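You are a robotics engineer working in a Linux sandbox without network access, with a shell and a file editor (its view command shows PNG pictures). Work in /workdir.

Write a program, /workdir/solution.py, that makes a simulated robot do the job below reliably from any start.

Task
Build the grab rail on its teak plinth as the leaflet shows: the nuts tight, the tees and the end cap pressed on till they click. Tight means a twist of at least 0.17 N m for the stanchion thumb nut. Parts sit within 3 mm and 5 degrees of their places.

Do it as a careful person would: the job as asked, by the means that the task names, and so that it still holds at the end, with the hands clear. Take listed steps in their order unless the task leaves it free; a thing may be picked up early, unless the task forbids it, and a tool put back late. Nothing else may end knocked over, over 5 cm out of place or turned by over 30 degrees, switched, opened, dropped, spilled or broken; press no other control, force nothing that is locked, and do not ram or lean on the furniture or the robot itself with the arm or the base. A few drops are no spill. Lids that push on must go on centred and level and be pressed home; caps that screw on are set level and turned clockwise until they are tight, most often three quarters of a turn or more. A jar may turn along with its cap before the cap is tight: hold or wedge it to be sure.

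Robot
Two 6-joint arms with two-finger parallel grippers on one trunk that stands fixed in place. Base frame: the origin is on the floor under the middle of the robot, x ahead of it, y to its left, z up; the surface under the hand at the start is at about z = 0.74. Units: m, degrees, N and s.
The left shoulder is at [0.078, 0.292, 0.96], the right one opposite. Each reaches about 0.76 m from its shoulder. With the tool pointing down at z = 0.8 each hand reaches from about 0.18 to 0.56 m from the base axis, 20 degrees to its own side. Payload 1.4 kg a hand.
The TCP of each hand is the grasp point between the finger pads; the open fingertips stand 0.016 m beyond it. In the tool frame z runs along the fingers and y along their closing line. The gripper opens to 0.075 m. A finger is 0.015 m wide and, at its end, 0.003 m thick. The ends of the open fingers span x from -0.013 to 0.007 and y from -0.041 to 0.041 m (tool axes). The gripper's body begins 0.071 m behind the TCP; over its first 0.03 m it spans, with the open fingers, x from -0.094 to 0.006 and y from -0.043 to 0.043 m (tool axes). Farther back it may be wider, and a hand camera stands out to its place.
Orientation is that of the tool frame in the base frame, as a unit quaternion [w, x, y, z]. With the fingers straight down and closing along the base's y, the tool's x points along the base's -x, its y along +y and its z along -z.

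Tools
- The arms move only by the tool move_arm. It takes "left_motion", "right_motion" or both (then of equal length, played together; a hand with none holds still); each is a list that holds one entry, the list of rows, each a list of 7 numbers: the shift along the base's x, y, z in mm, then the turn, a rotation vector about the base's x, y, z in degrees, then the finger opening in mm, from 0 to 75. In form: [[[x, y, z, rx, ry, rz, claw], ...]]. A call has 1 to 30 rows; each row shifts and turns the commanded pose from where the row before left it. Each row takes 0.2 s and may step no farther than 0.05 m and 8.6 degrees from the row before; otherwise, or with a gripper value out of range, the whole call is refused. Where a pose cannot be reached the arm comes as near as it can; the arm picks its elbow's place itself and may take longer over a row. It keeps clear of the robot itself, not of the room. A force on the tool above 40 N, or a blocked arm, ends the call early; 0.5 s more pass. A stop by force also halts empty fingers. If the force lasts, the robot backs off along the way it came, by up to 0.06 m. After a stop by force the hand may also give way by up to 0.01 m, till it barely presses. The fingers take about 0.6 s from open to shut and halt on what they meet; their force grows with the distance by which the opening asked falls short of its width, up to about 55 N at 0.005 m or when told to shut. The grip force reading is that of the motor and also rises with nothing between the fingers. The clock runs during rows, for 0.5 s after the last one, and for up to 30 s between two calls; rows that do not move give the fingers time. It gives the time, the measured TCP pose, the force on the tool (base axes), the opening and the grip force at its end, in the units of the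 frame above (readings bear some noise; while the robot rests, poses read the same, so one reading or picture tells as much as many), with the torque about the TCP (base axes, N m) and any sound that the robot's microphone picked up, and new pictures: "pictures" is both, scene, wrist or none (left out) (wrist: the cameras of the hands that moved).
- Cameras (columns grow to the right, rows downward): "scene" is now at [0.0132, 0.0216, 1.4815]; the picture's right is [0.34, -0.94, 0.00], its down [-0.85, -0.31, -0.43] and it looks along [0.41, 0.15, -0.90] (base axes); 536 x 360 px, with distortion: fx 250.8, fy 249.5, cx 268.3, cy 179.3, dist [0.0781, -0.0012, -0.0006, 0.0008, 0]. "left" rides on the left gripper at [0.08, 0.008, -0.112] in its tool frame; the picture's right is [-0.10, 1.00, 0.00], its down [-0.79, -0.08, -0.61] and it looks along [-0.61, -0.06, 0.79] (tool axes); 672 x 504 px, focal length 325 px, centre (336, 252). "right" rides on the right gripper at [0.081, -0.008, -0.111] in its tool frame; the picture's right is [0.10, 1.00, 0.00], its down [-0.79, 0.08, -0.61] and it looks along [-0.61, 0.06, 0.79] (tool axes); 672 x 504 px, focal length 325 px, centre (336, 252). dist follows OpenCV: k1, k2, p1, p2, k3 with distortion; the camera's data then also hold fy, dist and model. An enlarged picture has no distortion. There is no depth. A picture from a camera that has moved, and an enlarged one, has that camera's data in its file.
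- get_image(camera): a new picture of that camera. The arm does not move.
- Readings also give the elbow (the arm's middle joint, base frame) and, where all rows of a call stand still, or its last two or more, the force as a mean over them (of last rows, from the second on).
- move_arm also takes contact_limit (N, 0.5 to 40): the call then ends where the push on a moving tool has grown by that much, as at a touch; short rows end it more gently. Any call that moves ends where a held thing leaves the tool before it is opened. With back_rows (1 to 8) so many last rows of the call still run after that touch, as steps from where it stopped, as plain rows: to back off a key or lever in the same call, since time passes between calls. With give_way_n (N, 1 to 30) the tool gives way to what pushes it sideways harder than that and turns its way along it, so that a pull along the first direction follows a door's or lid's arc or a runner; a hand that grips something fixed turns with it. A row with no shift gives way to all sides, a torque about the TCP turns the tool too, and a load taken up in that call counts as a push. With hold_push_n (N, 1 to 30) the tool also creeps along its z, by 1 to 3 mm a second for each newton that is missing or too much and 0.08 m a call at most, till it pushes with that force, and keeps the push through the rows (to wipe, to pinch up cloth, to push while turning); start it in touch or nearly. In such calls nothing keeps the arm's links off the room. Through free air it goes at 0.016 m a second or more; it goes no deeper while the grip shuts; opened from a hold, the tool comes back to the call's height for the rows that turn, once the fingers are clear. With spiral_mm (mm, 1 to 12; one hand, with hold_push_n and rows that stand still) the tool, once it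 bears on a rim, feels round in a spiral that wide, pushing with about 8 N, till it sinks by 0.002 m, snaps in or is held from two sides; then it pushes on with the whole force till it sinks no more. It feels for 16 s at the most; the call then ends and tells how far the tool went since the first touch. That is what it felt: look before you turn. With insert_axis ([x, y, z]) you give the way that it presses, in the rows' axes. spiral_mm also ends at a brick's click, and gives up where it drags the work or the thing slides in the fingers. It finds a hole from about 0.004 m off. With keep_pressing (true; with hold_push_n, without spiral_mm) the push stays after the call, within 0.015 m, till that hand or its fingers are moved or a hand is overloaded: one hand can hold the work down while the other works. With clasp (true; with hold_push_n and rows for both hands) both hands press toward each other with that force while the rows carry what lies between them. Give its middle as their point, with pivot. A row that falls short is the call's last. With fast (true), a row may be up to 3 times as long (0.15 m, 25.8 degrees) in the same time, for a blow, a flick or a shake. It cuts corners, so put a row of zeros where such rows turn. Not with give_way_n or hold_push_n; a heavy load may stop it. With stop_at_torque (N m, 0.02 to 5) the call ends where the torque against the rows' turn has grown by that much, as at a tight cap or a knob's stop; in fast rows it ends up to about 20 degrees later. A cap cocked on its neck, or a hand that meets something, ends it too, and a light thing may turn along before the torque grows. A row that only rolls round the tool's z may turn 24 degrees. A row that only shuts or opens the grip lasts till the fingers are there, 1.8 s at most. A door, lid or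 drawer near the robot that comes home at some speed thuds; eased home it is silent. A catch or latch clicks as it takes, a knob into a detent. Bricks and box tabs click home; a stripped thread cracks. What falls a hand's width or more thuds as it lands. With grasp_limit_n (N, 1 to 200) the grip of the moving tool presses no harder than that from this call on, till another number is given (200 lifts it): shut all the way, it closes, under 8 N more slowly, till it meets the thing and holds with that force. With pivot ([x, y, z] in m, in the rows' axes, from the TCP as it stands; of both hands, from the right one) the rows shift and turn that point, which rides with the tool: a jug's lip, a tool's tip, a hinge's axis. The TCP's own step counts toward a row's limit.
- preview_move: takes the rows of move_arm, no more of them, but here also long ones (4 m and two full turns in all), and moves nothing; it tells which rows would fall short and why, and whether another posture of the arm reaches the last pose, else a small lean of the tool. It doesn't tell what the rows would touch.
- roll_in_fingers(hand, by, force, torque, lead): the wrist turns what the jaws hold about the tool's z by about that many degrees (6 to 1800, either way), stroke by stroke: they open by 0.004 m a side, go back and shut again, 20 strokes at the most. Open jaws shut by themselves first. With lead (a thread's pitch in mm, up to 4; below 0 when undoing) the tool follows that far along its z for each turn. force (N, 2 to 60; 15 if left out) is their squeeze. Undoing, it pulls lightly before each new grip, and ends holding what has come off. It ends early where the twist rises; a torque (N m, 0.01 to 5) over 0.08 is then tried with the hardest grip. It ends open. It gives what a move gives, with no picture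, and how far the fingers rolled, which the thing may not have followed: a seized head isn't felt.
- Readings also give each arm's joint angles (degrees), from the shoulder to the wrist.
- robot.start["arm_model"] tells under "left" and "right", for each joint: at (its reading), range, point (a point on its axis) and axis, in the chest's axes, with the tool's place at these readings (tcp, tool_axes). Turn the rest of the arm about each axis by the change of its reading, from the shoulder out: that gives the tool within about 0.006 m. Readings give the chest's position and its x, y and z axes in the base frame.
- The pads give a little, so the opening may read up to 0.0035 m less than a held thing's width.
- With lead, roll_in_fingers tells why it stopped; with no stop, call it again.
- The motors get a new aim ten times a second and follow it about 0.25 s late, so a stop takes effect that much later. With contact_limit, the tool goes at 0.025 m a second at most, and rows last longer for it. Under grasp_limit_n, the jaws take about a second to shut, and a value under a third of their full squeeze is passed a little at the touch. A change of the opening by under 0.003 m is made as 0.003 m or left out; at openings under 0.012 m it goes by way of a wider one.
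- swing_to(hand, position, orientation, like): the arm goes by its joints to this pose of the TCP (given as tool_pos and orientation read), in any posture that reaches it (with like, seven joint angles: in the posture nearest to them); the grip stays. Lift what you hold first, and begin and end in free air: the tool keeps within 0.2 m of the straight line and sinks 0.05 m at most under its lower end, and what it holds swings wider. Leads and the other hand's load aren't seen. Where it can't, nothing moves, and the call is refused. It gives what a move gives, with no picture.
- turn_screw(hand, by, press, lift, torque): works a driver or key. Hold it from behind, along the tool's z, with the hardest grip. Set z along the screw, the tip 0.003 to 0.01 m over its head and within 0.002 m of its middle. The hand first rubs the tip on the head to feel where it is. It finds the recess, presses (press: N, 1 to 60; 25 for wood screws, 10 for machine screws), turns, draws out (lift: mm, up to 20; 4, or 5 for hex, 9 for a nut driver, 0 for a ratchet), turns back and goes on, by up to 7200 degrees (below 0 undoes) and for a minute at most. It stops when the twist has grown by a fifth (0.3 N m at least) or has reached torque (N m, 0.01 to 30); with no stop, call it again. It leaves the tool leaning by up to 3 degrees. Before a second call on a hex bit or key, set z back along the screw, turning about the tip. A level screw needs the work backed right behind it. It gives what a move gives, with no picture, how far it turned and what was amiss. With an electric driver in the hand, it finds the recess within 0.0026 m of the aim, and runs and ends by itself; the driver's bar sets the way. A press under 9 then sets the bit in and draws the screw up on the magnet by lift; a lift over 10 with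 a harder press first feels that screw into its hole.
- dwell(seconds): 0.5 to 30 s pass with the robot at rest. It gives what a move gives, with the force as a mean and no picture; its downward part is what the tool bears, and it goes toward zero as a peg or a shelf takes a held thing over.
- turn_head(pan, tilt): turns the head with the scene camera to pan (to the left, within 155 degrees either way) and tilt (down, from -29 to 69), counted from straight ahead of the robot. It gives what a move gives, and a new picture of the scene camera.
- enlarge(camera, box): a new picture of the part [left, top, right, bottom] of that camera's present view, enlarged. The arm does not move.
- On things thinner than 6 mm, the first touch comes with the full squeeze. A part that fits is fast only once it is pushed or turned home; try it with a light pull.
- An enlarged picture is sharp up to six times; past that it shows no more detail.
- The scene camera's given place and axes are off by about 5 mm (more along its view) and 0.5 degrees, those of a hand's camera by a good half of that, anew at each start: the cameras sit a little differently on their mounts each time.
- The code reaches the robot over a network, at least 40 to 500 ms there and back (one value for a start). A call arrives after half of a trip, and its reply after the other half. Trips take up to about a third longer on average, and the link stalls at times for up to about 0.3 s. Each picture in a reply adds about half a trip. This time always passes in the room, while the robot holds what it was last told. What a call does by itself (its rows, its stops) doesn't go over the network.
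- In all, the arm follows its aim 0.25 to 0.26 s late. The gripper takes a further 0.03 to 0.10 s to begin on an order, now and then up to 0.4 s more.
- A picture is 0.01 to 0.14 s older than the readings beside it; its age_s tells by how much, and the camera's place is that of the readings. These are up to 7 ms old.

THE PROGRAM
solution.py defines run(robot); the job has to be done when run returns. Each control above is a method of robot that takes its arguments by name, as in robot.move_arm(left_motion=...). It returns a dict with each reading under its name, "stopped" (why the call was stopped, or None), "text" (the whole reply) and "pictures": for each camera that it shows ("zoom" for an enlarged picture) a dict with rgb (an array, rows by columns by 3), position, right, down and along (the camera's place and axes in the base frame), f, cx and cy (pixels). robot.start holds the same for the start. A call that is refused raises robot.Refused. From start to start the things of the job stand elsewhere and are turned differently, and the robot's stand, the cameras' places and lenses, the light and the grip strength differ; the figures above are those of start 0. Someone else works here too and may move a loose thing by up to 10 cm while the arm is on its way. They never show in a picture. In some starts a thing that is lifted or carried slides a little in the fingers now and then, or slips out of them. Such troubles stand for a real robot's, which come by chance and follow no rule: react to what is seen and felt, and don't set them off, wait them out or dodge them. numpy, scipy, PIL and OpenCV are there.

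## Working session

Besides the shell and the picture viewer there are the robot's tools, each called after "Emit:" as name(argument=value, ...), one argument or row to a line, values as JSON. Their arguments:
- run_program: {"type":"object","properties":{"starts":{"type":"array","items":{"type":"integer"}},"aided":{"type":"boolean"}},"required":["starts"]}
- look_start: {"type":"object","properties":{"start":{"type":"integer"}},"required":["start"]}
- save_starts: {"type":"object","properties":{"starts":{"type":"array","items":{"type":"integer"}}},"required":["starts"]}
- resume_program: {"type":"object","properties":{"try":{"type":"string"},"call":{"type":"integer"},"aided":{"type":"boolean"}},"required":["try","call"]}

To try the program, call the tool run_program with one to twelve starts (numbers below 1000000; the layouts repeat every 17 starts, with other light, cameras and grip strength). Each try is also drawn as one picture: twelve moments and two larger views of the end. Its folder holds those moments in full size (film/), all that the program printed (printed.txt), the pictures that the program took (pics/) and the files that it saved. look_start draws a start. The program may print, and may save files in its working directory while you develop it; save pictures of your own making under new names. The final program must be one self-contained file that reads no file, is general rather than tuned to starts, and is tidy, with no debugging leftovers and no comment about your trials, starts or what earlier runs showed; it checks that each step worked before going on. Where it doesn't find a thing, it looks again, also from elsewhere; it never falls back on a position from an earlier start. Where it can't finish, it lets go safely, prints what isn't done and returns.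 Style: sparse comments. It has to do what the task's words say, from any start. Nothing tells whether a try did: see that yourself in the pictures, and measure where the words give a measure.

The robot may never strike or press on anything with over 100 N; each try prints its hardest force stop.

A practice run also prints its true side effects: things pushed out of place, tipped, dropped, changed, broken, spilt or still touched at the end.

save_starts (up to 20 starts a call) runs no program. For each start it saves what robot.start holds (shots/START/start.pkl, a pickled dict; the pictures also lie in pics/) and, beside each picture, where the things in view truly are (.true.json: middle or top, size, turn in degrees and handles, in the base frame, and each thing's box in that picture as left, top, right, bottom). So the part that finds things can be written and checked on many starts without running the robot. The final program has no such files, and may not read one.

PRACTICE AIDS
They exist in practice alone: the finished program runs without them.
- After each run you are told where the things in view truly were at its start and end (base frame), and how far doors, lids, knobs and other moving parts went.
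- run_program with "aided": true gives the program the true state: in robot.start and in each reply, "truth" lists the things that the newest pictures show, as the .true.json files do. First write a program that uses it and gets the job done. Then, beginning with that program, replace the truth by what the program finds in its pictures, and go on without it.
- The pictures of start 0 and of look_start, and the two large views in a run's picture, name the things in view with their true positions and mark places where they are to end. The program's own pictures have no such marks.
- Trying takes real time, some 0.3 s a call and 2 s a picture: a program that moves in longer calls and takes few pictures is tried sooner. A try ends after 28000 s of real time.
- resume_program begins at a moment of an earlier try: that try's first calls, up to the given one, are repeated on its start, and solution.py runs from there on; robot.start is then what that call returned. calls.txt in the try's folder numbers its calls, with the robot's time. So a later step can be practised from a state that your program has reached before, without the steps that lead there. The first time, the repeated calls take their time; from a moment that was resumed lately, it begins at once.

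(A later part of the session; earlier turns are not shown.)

View /workdir/pics/m.png

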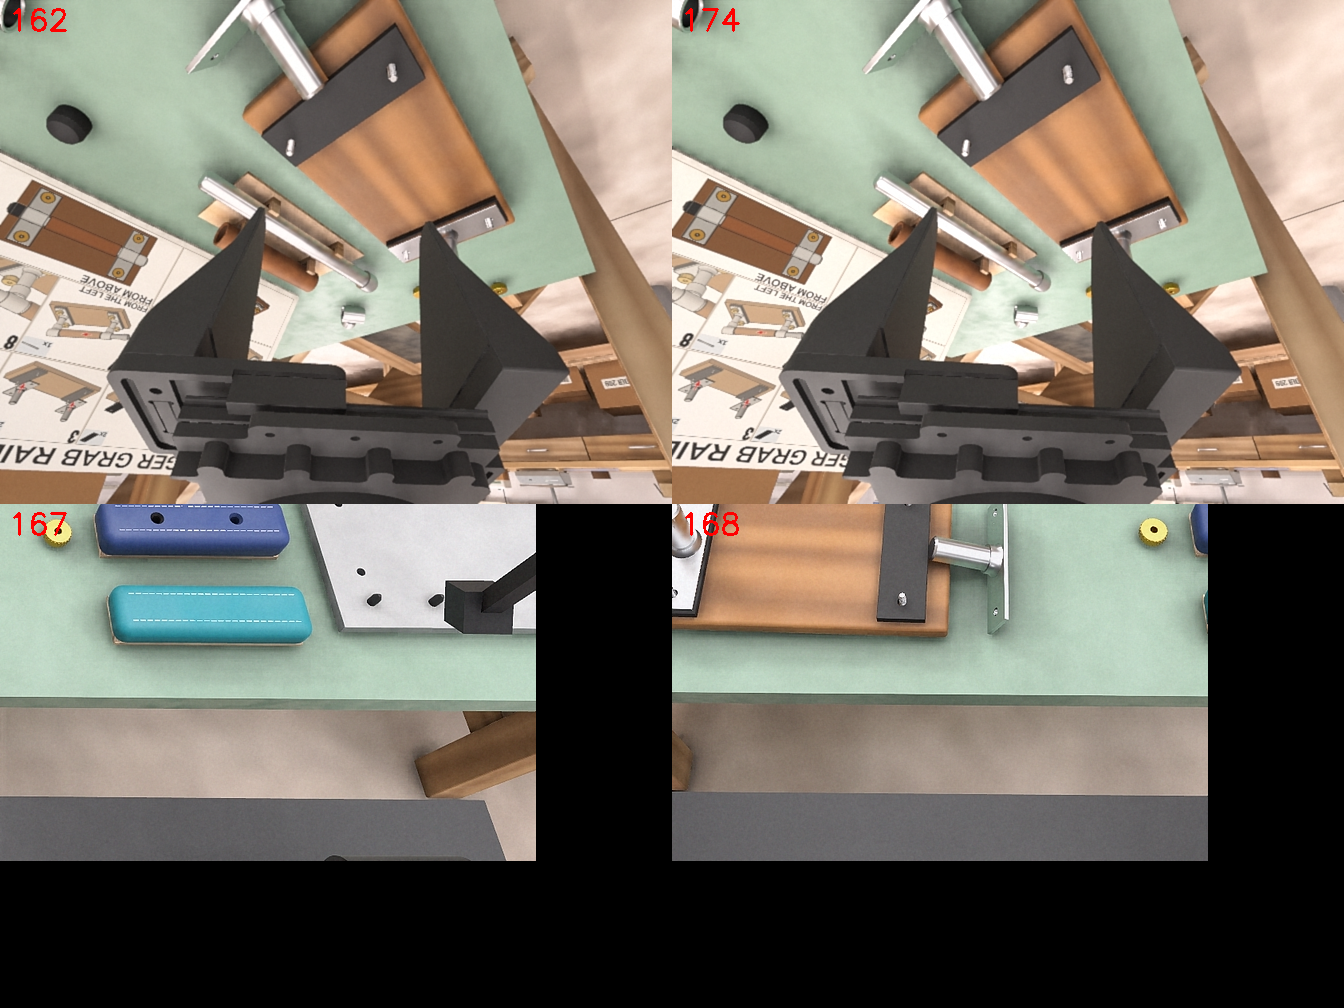

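```bash
cd /workdir; cat dev/harness.py; cat dev/full.py; ls dev
```

```text
# dev only: loaded after the sources; truth-based survey, notes, fit pictures, checkpoints
import pickle,os,time,json,traceback
from PIL import Image
np.set_printoptions(precision=1,suppress=True,linewidth=200)
NAMES={'teak plinth':'plinth','stanchion pad':'pad','rail stanchion':'stanchion','stanchion thumb nut':'nut','tee fitting':'tee','rail end cap':'cap','leather grip':'grip','grab rail tube':'tube','tube rest':'rest','grab rail leaflet':'leaflet'}
def truth_pose(t):
    n=NAMES[t['name']]; c=np.array(t['centre']); sh=KINDS[n].shape
    if n in('tube','grip'): R=turn(EZ,t['yaw']+180)
    elif n=='tee' and t['tilt']>45: R=turn(EZ,t['yaw']-90)@turn(EY,90)
    else: R=turn(EZ,wrap(t['yaw']+90,180))
    return pose(c-R[:3,:3]@sh.middle,R[:3,:3])
class Spy:
    def __init__(s,r): s.r=r; s.start=r.start; s.Refused=r.Refused; s.n=0; s.t=0; s.truth=[]; s.texts=[]
    def __getattr__(s,k):
        f=getattr(s.r,k)
        def g(**a):
            r=f(**a); s.n+=1; s.t=r.get('time',s.t); s.truth=r.get('truth',s.truth); s.last=r
            extra=[l for l in r['text'].split('\n') if l and not l.startswith(('time','left_','right_','left joints allow','right joints allow','chest','head','picture','stops so far','hardest press'))]
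            if extra and k not in('get_image','enlarge'): note('REPLY',k,' | '.join(extra)[:300],'@',[f.name for f in traceback.extract_stack()[-6:-2]] if 'reach' in r['text'] else '')
            if k in('move_arm','swing_to'):
                for n in('left','right'):
                    if n+'_motion' in a or a.get('hand')==n: print(s.n,n[0],r[n+'_joint angles'],r[n+'_tool_pos'],r[n+'_ft_force'],r[n+'_width'],'ROWS',len(a.get(n+'_motion',[[]])[0]),a.get(n+'_motion') if r.get('stopped') or 'reach' in r['text'] else '',file=MOVES,flush=True)
            return r
        return g
MOVES=open('moves.txt','w')
SPY=None; LOG=open('notes.txt','w')
ALL=open('all.txt','w')
def note(*a):
    for f in (ALL,) if a[0].startswith('   ') else (ALL,LOG): print(f'[{SPY.n} {SPY.t:.0f}s]',*a,file=f,flush=True)
_Fit=Fit; os.makedirs('fits',exist_ok=True); _last=[None,None,0]
class Fit(_Fit):
    def __init__(s,view,frame,parts,spread,reaches,blockers=()):
        super().__init__(view,frame,parts,spread,reaches,blockers)
        if _last[0] is not view: _last[0]=view; _last[1]=view.rgb.astype(np.uint8).copy(); _last[2]=SPY.n
        uv=view.project(apply(s.seen,s.points)); e=s.errors(s.x)
        for p,ee,ww in zip(uv,e,s.weight):
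            cv2.circle(_last[1],tuple((p*16).astype(int)),16,(0,255,0) if ww>.3 and abs(ee)<2*s.scale else (255,0,255),-1,cv2.LINE_AA,4)
        Image.fromarray(_last[1]).save(f'fits/{_last[2]:04d}.jpg',quality=88)
        name=[k.name for k in KINDS.values() if k.shape is parts[0][0]]
        note('   fit',*name,'share %.2f n %.0f'%(s.share,s.count),s.x[:3]/MM,s.x[3:]/DEG)
def truth_survey(h):
    r=h.robot.turn_head(pan=5,tilt=58); T={}
    for t in h.robot.start.get('truth',[])+r['truth']: T[t['name'],tuple(np.round(t['centre'],2))]=t
    h.world.things=[Thing(NAMES[t['name']],truth_pose(t)) for t in T.values() if t['name'] in NAMES]
    for t in T.values():
        if t['name'].startswith(('teal','blue')):
            c=np.array(t['centre'])[:2]-(.085*t['name'].startswith('blue'),0); h.world.corner=c-(.07,-.813)
            h.world.clutter=[Shape([Solid(box((c[0]/MM-35,c[0]/MM+205),(c[1]/MM-88,c[1]/MM+88),(740,778)))])]
    if not h.world.all('rest'): h.world.things.append(Thing('rest',h.world.all('grip')[0].pose@shift(-.029,0,-.029)))
    if not h.world.all('leaflet'): h.world.things.append(Thing('leaflet',h.world.all('rest')[0].pose@shift(.2,.04,0)))
    note('things',[t.name for t in h.world.things],h.world.corner*1e3)
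    h.sight.calibrator.forget_place(h.world.plinth.pose,8,1)
def checkpoint(h,name):
    robot,h.robot=h.robot,None
    import copyreg
    ids={id(v):k for k,v in globals().items() if isinstance(v,(Shape,type))}; ids.update({id(v):'KINDS:'+k for k,v in KINDS.items()})
    class P(pickle.Pickler):
        def persistent_id(s,o): return ids.get(id(o))
    P(open(f'ck_{name}.pkl','wb')).dump((SPY.n,h)); h.robot=robot; note('CHECKPOINT',name,SPY.n)
def restore(path,robot):
    class U(pickle.Unpickler):
        def persistent_load(s,k): return KINDS[k[6:]] if k.startswith('KINDS:') else globals()[k]
    n,h=U(open(path,'rb')).load(); h.robot=robot; robot.n=n; return h
def nearest_truth(thing):
    c=[t for t in SPY.truth if NAMES.get(t['name'])==thing.name]
    return min(c,key=lambda t:norm(t['centre']-thing.middle)) if c else None
_measure=Hands.measure
def _m(h,arm,*a,**k):
    v=_measure(h,arm,*a,**k); P=nearest_truth(h.world.plinth)
    if P:
        ep=h.world.plinth.middle-P['centre']; t=arm.load and nearest_truth(arm.load)
        if t: e=arm.load.middle-t['centre']; note('   TRUTH',arm.name,arm.load.name,'rel',(e-ep)/MM,'plinth',ep/MM,'yaw %.0f'%heading(-arm.tool()[:3,0]))
    return v
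Hands.measure=_m
def nut_truth(n):
    t=nearest_truth(n); return t and ('%.1f'%((t['centre'][2]-TABLE)/MM),t['yaw'])
def resurvey(h):
    for a in h.arms: h.park(a)
    r=h.robot.turn_head(pan=5,tilt=58); w=h.world; keep=[t for t in w.things if t.seat is not None or t.name=='plinth']
    new=[Thing(NAMES[t['name']],truth_pose(t)) for t in r['truth'] if t['name'] in NAMES]
    new=[t for t in new if not any(k.name==t.name and norm(k.middle-t.middle)<(.2 if t.name=='plinth' else .015) for k in keep)]
    for n in('rest','leaflet'):
        if not any(t.name==n for t in new): new+=w.all(n)
    w.things=keep+new; note('things',[t.name for t in new])
LAG=open('lag.txt','w')
def lag_log(arm,k): print(arm.name[0],arm.load.name if arm.load else '-',arm.run_ups,*np.round(np.r_[arm.q/DEG,arm.sides,(arm.aim-arm.q)/DEG],3),file=LAG,flush=True)
def boot(robot,pattern):
    global SPY
    SPY=robot=Spy(robot); s=os.getcwd().split('start')[-1]
    return restore('/workdir/runs/'+pattern%s,robot)
def rel_truth(h,thing):
    t=nearest_truth(thing); P=nearest_truth(h.world.plinth)
    return t and P and ((np.array(t['centre'])-P['centre'])/MM,t['yaw'],t.get('tilt'))
_restore=restore
def restore(path,robot):
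    h=_restore(path,robot)
    for a in h.arms: a.__dict__.setdefault('busy',False)
    for t in h.world.all('tee'):
        if t.seat is not None: t.seat[2,3]=RAIL_HEIGHT*MM
    return h

_restore2=restore
def restore(path,robot):
    h=_restore2(path,robot); h.sight.__dict__.setdefault('sights',[EX,EZ]); [a.__dict__.setdefault('weight',0.) for a in h.arms]; return h

def staged(h,steps):
    try:
        for name,f in steps: f(); checkpoint(h,name)
    except BaseException:
        checkpoint(h,'fail'); raise

import traceback
def note_trouble(h,step,e):
    tb=traceback.extract_tb(e.__traceback__)
    note('TROUBLE',step.__name__,type(e).__name__,e,'@','>'.join(f.name for f in tb[1:]), tb[-1].lineno if not isinstance(e,Failed) else '')
_restore3=restore
def restore(path,robot):
    h=_restore3(path,robot); [a.__dict__.setdefault('way_out',EZ) for a in h.arms]
    for t in h.world.things: t.kind=KINDS[t.name]; t.shape=t.kind.shape
    return h
_restore4=restore
def restore(path,robot):
    h=_restore4(path,robot)
    for a in h.arms:
        if not hasattr(a,'lens'): a.lens=View(pickle.load(open('/workdir/shots/0/start.pkl','rb'))['pictures'][a.name])
    return h
def record_zooms():
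    _look=Body.look_at
    def look(h,arm,thing=None,*a):
        v=_look(h,arm,thing,*a)
        if thing is not None and thing.shape.radius<SMALL:
            h.world.settle(); h.target=thing; checkpoint(h,'z%d'%SPY.n); d=dict(vars(v)); d['rgb']=d['rgb'].astype(np.uint8)
            pickle.dump((arm.name,thing.pose,d,[d],nearest_truth(thing),nearest_truth(h.world.plinth)),open('z%d.pkl'%SPY.n,'wb'))
        return v
    Body.look_at=look
_restore5=restore
def restore(path,robot):
    h=_restore5(path,robot); h.world.__dict__.setdefault('skew',np.zeros(3)); return h
_restore6=restore
def restore(path,robot):
    h=_restore6(path,robot); [a.__dict__.setdefault('weight_at',np.zeros(3)) for a in h.arms]; return h
_restore7=restore
def restore(path,robot):
    h=_restore7(path,robot); [a.__dict__.setdefault('drift',np.zeros(6)) for a in h.arms]; return h
_restore8=restore
def restore(path,robot):
    h=_restore8(path,robot); h.__dict__.setdefault('retrying',False); return h
_restore9=restore
def restore(path,robot):
    h=_restore9(path,robot); h.__dict__.setdefault('stretched',17); h.world.__dict__.setdefault('upset',False)
    for t in h.world.things: t.__dict__.setdefault('origin',t.pose)
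    return h
import glob,traceback
for _f in sorted(glob.glob('/workdir/src/*.py'))+['/workdir/dev/harness.py']: exec(compile(open(_f).read(),_f,'exec'))
def run(robot):
    global SPY
    SPY=robot=Spy(robot); h=Job(robot)
    h.wake(); h.build()
    note('END',[(t['name'],t['centre'],t['yaw']) for t in robot.truth if t['name'] in NAMES])
an2.py
armarm.py
bl.py
build.py
cal.pkl
cal1.py
cal2.py
cal3.py
calfit.py
drift.py
ends.py
fing.py
fing2.py
fing3.py
full.py
geo1.py
geo2.py
harness.py
held_t.py
held_t2.py
kin0.py
lay.py
mk.sh
mock.py
mock2.py
n.sh
nut_t.py
off.py
p1.py
p2.py
p3.py
p4.py
p5.py
p6.py
p7.py
p8.py
p9.py
p_cal.py
p_survey.py
p_tube.py
pic.sh
probe_base.py
pv.py
reach.py
reach2.py
res.sh
rest.py
stair.py
sub.py
sv.py
sv2.py
sv3.py
t.sh
t_arm.py
t_arm2.py
t_ik.py
t_survey.py
tee_t.py
util.py
v.py
w1.py
w2.py
w3.py
win.py
win2.py
x1.py
x2.py
x3.py
z1.py
z2.py
z3.py
zo.py
zo2.py
zs.py
```

```bash
cd /workdir; cat src/c_vision.py; sed -n 1,181p src/j_job.py
```

```text
# ---------------------------------------------------------------- pictures

class View:
    """A picture without distortion, and its camera's pose."""

    def __init__(self, picture):
        self.rgb = np.asarray(picture['rgb'], np.float32)
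        self.f, self.centre = picture['f'], np.array([picture['cx'], picture['cy']], float)
        axes = np.array([picture['right'], picture['down'], picture['along']], float).T
        self.pose = pose(picture['position'], Rotation.from_matrix(axes).as_matrix())
        self.size = np.array(self.rgb.shape[1::-1])

    def project(self, P):
        return P[..., :2] / np.maximum(P[..., 2:], 1e-3) * self.f + self.centre

    def inside(self, uv, margin):
        return np.all((uv >= margin) & (uv <= self.size - 1 - margin), axis=-1)

    def sample(self, uv):
        uv = uv.astype(np.float32)
        return cv2.remap(self.rgb, uv[..., 0], uv[..., 1], cv2.INTER_LINEAR, borderMode=cv2.BORDER_REPLICATE)


def overhead(views, low, high, height):
    """What cameras in one place see of a level plane, as one picture from above with a pixel per mm."""
    x, y = np.meshgrid(np.arange(low[0], high[0], MM), np.arange(high[1], low[1], -MM))
    P = np.stack([x, y, np.full(x.shape, height)], -1)
    rgb, best = np.zeros(P.shape, np.float32), np.full(x.shape, -np.inf)
    for view in views:
        uv = view.project(apply(inv(view.pose), P))
        inset = np.minimum(uv, view.size - 1 - uv).min(-1)
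        rgb[inset > best] = view.sample(uv)[inset > best]
        best = np.maximum(best, inset)
    eye = views[0].pose[:3, 3]
    top = View(dict(rgb=rgb, position=eye, right=EX, down=-EY, along=-EZ, f=(eye[2] - height) / MM,
                    cx=(eye[0] - low[0]) / MM, cy=(high[1] - eye[1]) / MM))
    top.places, top.valid = P, best > 0
    return top


def may_hide(front, front_radius, back, back_radius):
    along = np.clip(front @ back / (back @ back), 0, 1)
    return norm(front - along * back) < front_radius + along * back_radius + 5 * MM


def outline(shape, T, view, blockers, spacing):
    """Visible edge points of a shape posed at T in the camera: places, image normals, looks."""
    eye = inv(T)[:3, 3]
    chains = []
    for solid in shape.solids:
        P = apply(T, solid.points)
        if solid.look and P[:, 2].min() > 5 * MM:
            hull = cv2.convexHull(view.project(P).astype(np.float32), returnPoints=False)[:, 0]
            chains.append((solid.points[hull], solid.look, solid))
    for points, normal, look in shape.rims:
        if normal @ (eye - points[0]) > 0.25 * norm(eye - points[0]) and apply(T, points)[:, 2].min() > 5 * MM:
            chains.append((points, look, None))
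    sight = apply(T, shape.middle)
    blockers = [(other, B, margin) for other, B, margin in blockers if may_hide(apply(B, other.middle), other.radius, sight, shape.radius)]
    places, normals, looks = [np.zeros((0, 3))], [np.zeros((0, 2))], []
    for points, look, owner in chains:
        points = np.vstack([points, points[:1]])
        P = apply(T, points)
        uv = view.project(P)
        step = np.diff(uv, axis=0)
        length = np.hypot(*step.T) + 1e-9
        run = np.r_[0, np.cumsum(length)]
        at = np.arange(spacing / 2, run[-1], min(spacing, run[-1] / 24))
        i = np.searchsorted(run, at) - 1
        s = (at - run[i]) / length[i]
        s = s / P[i + 1, 2] / (s / P[i + 1, 2] + (1 - s) / P[i, 2])
        place = points[i] + s[:, None] * (points[i + 1] - points[i])
        side = np.sign(np.sum(uv[:-1, 0] * uv[1:, 1] - uv[1:, 0] * uv[:-1, 1]))
        normal = side * np.c_[step[i, 1], -step[i, 0]] / length[i, None]
        seen = view.inside(view.project(apply(T, place)), 3)
        place, normal = place[seen], normal[seen]
        seen = np.ones(len(place), bool)
        for other in shape.solids:
            if other is not owner:
                seen &= ~other.hides(eye, place, 0.3 * MM if owner else min(0, other.distance(points).max()) - 0.3 * MM)
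        for other, B, margin in blockers:
            to_other = inv(B) @ T
            for solid in other.solids:
                seen &= ~solid.hides(apply(to_other, eye), apply(to_other, place), margin)
        places.append(place[seen])
        normals.append(normal[seen])
        looks += [look] * int(seen.sum())
    return np.vstack(places), np.vstack(normals), np.array(looks)


def edge_strength(colours, step, look):
    """How much a step in colour, from inside outward, looks like an edge with this look."""
    red, green, blue = np.moveaxis(step / (colours + 12), -1, 0)
    if look == 'warm':
        return 1.6 * (green - red)
    if look == 'gold':
        return blue - 0.6 * red - 0.4 * green
    if look == 'stud':
        return red - blue
    if look == 'dark':
        return step[..., 1] / 90
    return np.sqrt(np.mean(step ** 2, -1) / (0.5 * colours.mean(-1) + 80) ** 2 + 4 * (red - green) ** 2)


def search(top, shape, poses, reach, blockers=()):
    """Slides a shape's outline over an overhead picture; gives (score, shifted pose) for each pose."""
    reach, play = round(reach / MM), 2 + 2 * (shape.radius > 0.1)
    colours = cv2.GaussianBlur(top.rgb, (0, 0), 0.8)
    dy, dx = np.gradient(colours, axis=(0, 1))
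    to_camera = inv(top.pose)
    blockers = [(other, to_camera @ B, margin) for other, B, margin in blockers]

    @functools.cache
    def response(look, direction):
        c, s = math.cos(direction * math.pi / 8), math.sin(direction * math.pi / 8)
        strength = edge_strength(colours, c * dx + s * dy, look) - 0.8 * np.abs(edge_strength(colours, c * dy - s * dx, look))
        strength = np.tanh(np.maximum(strength, 0) / 0.05).astype(np.float32) * top.valid
        return np.pad(cv2.blur(cv2.dilate(strength, np.ones((play, play))), (2, 2), anchor=(0, 0)), reach)

    found = []
    for T in poses:
        P, normals, looks = outline(shape, to_camera @ T, top, blockers, 3 + shape.radius / (25 * MM))
        uv = np.round(top.project(apply(to_camera @ T, P))).astype(int)
        directions = np.round(np.arctan2(normals[:, 1], normals[:, 0]) * 8 / math.pi).astype(int)
        score = np.zeros((2 * reach + 1,) * 2, np.float32)
        for (u, v), look, direction in zip(uv, looks, directions):
            score += response(look, direction % (8 if look == 'any' else 16))[v:v + 2 * reach + 1, u:u + 2 * reach + 1]
        v, u = np.unravel_index(score.argmax(), score.shape)
        found.append((score[v, u] / (len(uv) + 5), shift((u - reach) * MM, (reach - v) * MM) @ T))
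    return sorted(found, key=lambda item: -item[0])


def slide(view, shape, poses, reach, blockers):
    middle = apply(poses[0], shape.middle)
    half = 1.3 * shape.radius + reach + 8 * MM
    return search(overhead([view], middle - half, middle + half, middle[2]), shape, poses, reach, blockers)


def find_edges(view, uv, normals, looks, reach):
    """Distance along each normal to the best edge within reach, and its weight."""
    pitch = max(1.0, reach / 14)
    along = np.arange(-math.ceil(reach / pitch) - 3, math.ceil(reach / pitch) + 4) * pitch
    lines = uv[:, None] + along[None, :, None] * normals[:, None]
    across = normals[:, None, ::-1] * (1, -1) * pitch
    colours = sum(view.sample(lines + k * across) for k in (-2, -1, 0, 1, 2)) / 5
    colours = cv2.GaussianBlur(colours, (5, 1), 0.8)
    strength = np.zeros(colours.shape[:2])
    for look in set(looks):
        strength[looks == look] = edge_strength(colours[looks == look], np.gradient(colours[looks == look], axis=1), look)
    middle = strength[:, 1:-1]
    peak = (middle >= strength[:, :-2]) & (middle > strength[:, 2:]) & (np.abs(along[1:-1]) <= reach + 0.5)
    score = np.where(peak, np.sqrt(np.maximum(middle, 0)), 0) * np.exp(-0.5 * (along[1:-1] / reach) ** 2)
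    best, rows = score.argmax(1) + 1, np.arange(len(uv))
    a, b, c = (strength[rows, best + k] for k in (-1, 0, 1))
    offset = along[best] + pitch * np.clip(0.5 * (a - c) / np.minimum(a - 2 * b + c, -1e-9), -0.5, 0.5)
    return offset, np.clip(b / 0.04 - 0.25, 0, 1) * (score.max(1) > 0)


class Fit:
    """Shifts and turns a frame, within given spreads, until its shapes' outlines lie on a picture's edges.

    parts: (shape, pose in the frame). blockers: (shape, pose, margin) of what may hide them."""

    def __init__(self, view, frame, parts, spread, reaches, blockers=()):
        self.view, self.first, self.parts, self.spread = view, inv(view.pose) @ frame, parts, np.asarray(spread, float)
        self.blockers = [(shape, inv(view.pose) @ T, margin) for shape, T, margin in blockers]
        self.x = np.zeros(6)
        for reach in reaches:
            self.match(reach * MM)
            self.solve()
        self.seen = self.first @ twist(self.x)
        self.pose = view.pose @ self.seen

    def match(self, reach):
        frame, found = self.first @ twist(self.x), []
        for k, (shape, T) in enumerate(self.parts):
            others = [(other, frame @ B, -0.5 * MM) for i, (other, B) in enumerate(self.parts) if i != k]
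            P, normals, looks = outline(shape, frame @ T, self.view, self.blockers + others, 3 + shape.radius / (35 * MM))
            found.append((apply(T, P), normals, looks))
        self.points, self.normals, looks = (np.concatenate(item) for item in zip(*found))
        self.target, self.weight, self.scale = np.zeros(0), np.zeros(0), 1.0
        if len(looks):
            seen = apply(frame, self.points)
            pixels = max(2.2, reach * self.view.f / np.median(seen[:, 2]))
            uv = self.view.project(seen)
            offset, self.weight = find_edges(self.view, uv, self.normals, looks, pixels)
            self.target, self.scale = np.sum(uv * self.normals, 1) + offset, max(0.6, pixels / 4)

    def errors(self, x):
        return np.sum(self.view.project(apply(self.first @ twist(x), self.points)) * self.normals, 1) - self.target

    def solve(self):
        error = self.errors(self.x)
        J = np.array([(self.errors(self.x + d) - error) / 1e-3 for d in np.diag(self.spread * 1e-3)]).T
        step = np.zeros(6)
        for loose in (3, 2, 1.4, 1, 1, 1):
            # Neighbouring edge points err together, so each counts as a part of one measurement.
            w = 0.25 * self.weight / (1 + ((error + J @ step) / (self.scale * loose)) ** 2) ** 2 / self.scale ** 2
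            H = J.T @ (J * w[:, None]) + np.eye(6)
            step = -np.linalg.solve(H, J.T @ (w * error) + self.x / self.spread)
        self.x = self.x + step * self.spread
        self.covariance = np.linalg.inv(H) * np.outer(self.spread, self.spread)
        self.count = float(np.sum(self.weight * (np.abs(error + J @ step) < 2 * self.scale)))
        self.share = self.count / (len(error) + 5)


# ---------------------------------------------------------------- the steps of the leaflet

STUDS = box((50, -50), (0,), (0,))
NUT_START = 41.0


def turns(seat, axis, angles):
    return [seat @ turn(axis, angle) for angle in angles]


class Stanchions(Work):
    def make_room(self):
        """Slides the plinth away from the robot if the hands could not turn the near nuts."""
        world = self.world
        T = world.plinth.pose
        if apply(T, box((-50,), (-100, 100), (0,)))[:, 0].min() > 0.238:
            return
        rest = world.one('rest')
        farthest = apply(rest.pose, REST.points)[:, 0].min() - PLINTH.high[0] + 40 * MM
        goal = pose((min(0.308, farthest), T[1, 3], TABLE))
        self.drag([goal, shift(-11 * MM) @ goal])
        self.survey()

    def drag(self, goals):
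        """Takes the plinth by its far studs and slides it through these poses."""
        world, grips = self.world, {}
        for arm, side in zip(self.arms, SIDES):
            obstacles = world.obstacles(arm, [world.plinth])
            options = []
            for yaw, pitch in itertools.product(range(-30, 46, 15), (-10, 0, 10)):
                grip = shift(50 * MM, side * 100 * MM, 36 * MM) @ turn(EZ, -side * yaw) @ pointing(EY, pitch) @ shift(0, 0, -8 * MM)
                q = arm.solve(np.array([shift(z=z) @ T @ grip for T in (world.plinth.pose, *goals) for z in (0, 40 * MM)]))
                if arm.room(q).min() > 3:
                    room = world.clearance(arm, q[:2], 30, obstacles, most=15 * MM).min() / MM
                    options.append((room + min(arm.room(q).min(), 12) - abs(pitch) / 4 - abs(yaw) / 10, grip))
            if not options:
                raise Failed('the plinth is out of reach')
            grips[arm] = max(options, key=lambda option: option[0])[1]
            arm.claw = 30
            self.travel(arm, arm.solve(shift(z=40 * MM) @ world.plinth.pose @ grips[arm]))
            self.measure(arm)
            self.run_up(arm, shift(z=22 * MM) @ world.plinth.pose @ grips[arm], -EZ)
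            self.advance(arm, world.plinth.pose @ grips[arm])
        for arm in self.arms:
            self.set_claw(arm, 0)
        note('studs', [arm.width for arm in self.arms])
        if min(arm.width for arm in self.arms) < 2:
            raise Missing('the fingers missed a stud')
        for goal in goals:
            lag = np.zeros((2, 3))
            for _ in range(6):
                paths = self.lines({arm: shift(*more) @ goal @ grips[arm] for arm, more in zip(self.arms, lag)}, 4)
                self.play({arm: arm.lead(path) for arm, path in paths.items()})
                studs = np.array([arm.tool()[:3, 3] - (goal @ grips[arm])[:3, 3] for arm in self.arms]) * (1, 1, 0)
                note('drag', studs.ravel() / MM, [arm.force for arm in self.arms])
                if np.abs(studs[:, 0]).max() < 2.5 * MM:
                    break
                lag = np.clip(lag - np.clip(studs, -14 * MM, 14 * MM) * (1, 0, 0), -45 * MM, 45 * MM)
        self.play({arm: arm.q[None] for arm in self.arms})
        world.plinth.pose = goals[-1]
        self.sight.calibrator.forget_place(goals[-1], 8, 3)
        for arm in self.arms:
            self.set_claw(arm, 30)
            self.rise(arm, 45 * MM)
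            self.measure(arm)

    def lay(self, name, side):
        """Puts a pad or a stanchion over a pair of studs."""
        height = PLINTH_TOP if name == 'pad' else PAD_TOP
        drop, seat = STUD_TOP - height, shift(0, side * 100 * MM, height * MM)
        if self.adopt(name, seat):
            return
        arm, seat = self.bring(name, turns(seat, EZ, (0, 180)), EZ, drop + 20, (21, 31))
        self.enter(arm, seat, EZ, drop, 6, STUDS)
        self.advance(arm, self.tool_for(arm, seat, (0, 0, -2)), 3)
        self.leave(arm, seat)

    def set_nut(self, seat):
        drop = STUD_TOP - NUT_START
        arm, seat = self.bring('nut', turns(seat, EZ, range(0, 360, 20)), EZ, drop + 20, (26, 31))
        self.enter(arm, seat, EZ, drop, 5, np.zeros((1, 3)))
        return self.leave(arm, seat, (0, 3))

    def fasten(self, stud):
        seat = shift(*stud[:2], NUT_START * MM)
        nut = self.adopt('nut', seat, (0, 3, -3, -6)) or self.set_nut(seat)
        try:
            self.screw(nut)
        except Exception:
            self.world.things.remove(nut)
            raise

    def set_tee(self, side):
        drop, seat = POST_TOP + 35 - RAIL_HEIGHT, shift(0, side * 100 * MM, RAIL_HEIGHT * MM)
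        if self.is_home('tee', seat):
            return
        if tee := self.adopt('tee', seat, (0, 4, 8, 12, 16)):
            if (tee.seat - seat)[2, 3] < 1.2 * MM:
                tee.seat = seat
                return
            arm = self.pinch_seated(tee, self.arms, -EZ, 17)
        else:
            arm, seat = self.bring('tee', turns(seat, EZ, (0, 180)), EZ, drop + 20, (12, 17))
            self.enter(arm, seat, EZ, drop, 6, box((0,), (-20, 20), (-35,)))
        self.press_home(arm, seat, EZ, 46 if tee else 38)

    def nut_tool(self, nut, yaw, pitch):
        """The tool pose that pinches a nut on its stud, with the fingertips clear of the plate."""
        T = shift(*nut.seat[:3, 3]) @ shift(z=9 * MM) @ turn(EZ, yaw) @ pointing(EY, pitch) @ shift(MM, 0, -10 * MM)
        T[2, 3] += nut.seat[2, 3] + (6 - pitch / 10) * MM - apply(T, FINGERTIPS)[:, 2].min()
        return self.world.plinth.pose @ T

    def stroke_window(self, nut):
        """The arm, its pitch and the first and last heading of the longest handy stroke."""
        yaws, options = np.arange(-180, 181, 3), []
        seat, nut.seat = nut.seat, shift(*nut.seat[:2, 3], PLATE_TOP * MM)
        for arm, pitch in itertools.product(self.arms, (-10, 0, 10, 20, 30)):
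            tools = np.array([self.nut_tool(nut, yaw, pitch) for yaw in yaws])
            q = arm.solve(tools)
            good = (arm.room(q) > 3.5) & (arm.room(arm.solve(shift(z=32 * MM) @ tools)) > 1)
            if good.any():
                obstacles = self.world.obstacles(arm, [nut], alone=True)
                good[good] = self.world.clearance(arm, q[good], 31, obstacles, most=8 * MM) > 2 * MM
            for first, last in np.flatnonzero(np.diff(np.r_[0, good, 0])).reshape(-1, 2) - (0, 1):
                while last - first > 46:
                    first, last = (first + 1, last) if abs(q[first, 5]) > abs(q[last, 5]) else (first, last - 1)
                span = yaws[last] - yaws[first]
                stretch = max(0, 30 - arm.room(q[first:last + 1] * (1, 1, 1, 1, 1, 0)).min()) / 100
                options.append((span * (1 - abs(pitch) / 80 - stretch), span, arm, pitch, yaws[last], yaws[first]))
        nut.seat = seat
        options = [option for option in options if option[1] > 24]
        if not options:
            raise Failed('no room to turn a nut')
        return max(options, key=lambda option: option[0])[2:]

    def screw(self, nut):
        """Runs a nut down its stud, stroke by stroke, till its twist rises."""
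        arm, pitch, first, last = self.stroke_window(nut)
        note('window', arm.name, pitch, first, last)
        self.park(self.other(arm))
        arm.claw = 36
        self.travel(arm, arm.solve(shift(z=25 * MM) @ self.nut_tool(nut, first, pitch)))
        self.measure(arm)
        self.run_up(arm, shift(z=14 * MM) @ self.nut_tool(nut, first, pitch), -EZ)
        self.advance(arm, self.nut_tool(nut, first, pitch))
        trim, stops, turned_by = np.zeros(3), 0, (NUT_START - nut.seat[2, 3] / MM) * 360
        for stroke in itertools.count():
            yaws = np.linspace(first, last, math.ceil((first - last) / (13 if turned_by < 1900 else 7)) + 1)
            path = arm.solve(np.array([shift(*trim) @ self.nut_tool(nut, yaw, pitch) for yaw in yaws]))
            try:
                self.play({arm: np.c_[np.vstack([arm.aim, arm.lead(path[1:])]), [0] * len(yaws)]}, fast=True,
                          grasp_limit_n=40 if turned_by < 2700 else 200, stop_at_torque=0.3)
                stops = 0
            except Stopped as stop:
                if 'torque' not in str(stop):
                    raise
                stops += 1
            if abs(arm.width - 24) > 4:
                raise Missing('the fingers did not close on the nut')
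            yaw = heading((inv(self.world.plinth.pose) @ arm.tool())[:3, 1]) - 90
            turned_by += wrap(first - yaw - 90) + 90
            nut.seat = shift(*nut.seat[:2, 3], max(PLATE_TOP, NUT_START - turned_by / 360) * MM)
            note('stroke', stroke, '%.0f' % turned_by, 'tq %.2f' % arm.torque[2], 'w %.1f' % arm.width, stops, nut_truth(nut))
            if stops:
                self.set_claw(arm, 32)
                self.regain_step(arm)
                path = np.vstack([path[yaws > first - wrap(first - yaw - 90) - 91], arm.middle()])
            if stops >= (1 if turned_by > 1700 else 3) or turned_by > 3600:
                break
            self.play({arm: np.c_[np.vstack([arm.aim, arm.lead(path[-2::-1])]), [32] * len(path)]}, fast=True)
            trim += 0.4 * gap(arm.tool(), self.nut_tool(nut, first, pitch))[:3]
            if stroke % 6 == 5:
                self.sight.plinth(arm, self.look(arm))
        self.set_claw(arm, 36)
        self.withdraw(arm)
        T = self.seated(arm, nut, (0, 3, 6))
        note('nut seat', T is not None and T[:3, 3] / MM)
        if not stops or T is None or T[2, 3] > (PLATE_TOP + 3.5) * MM:
            raise Failed('a nut is not tight')
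```

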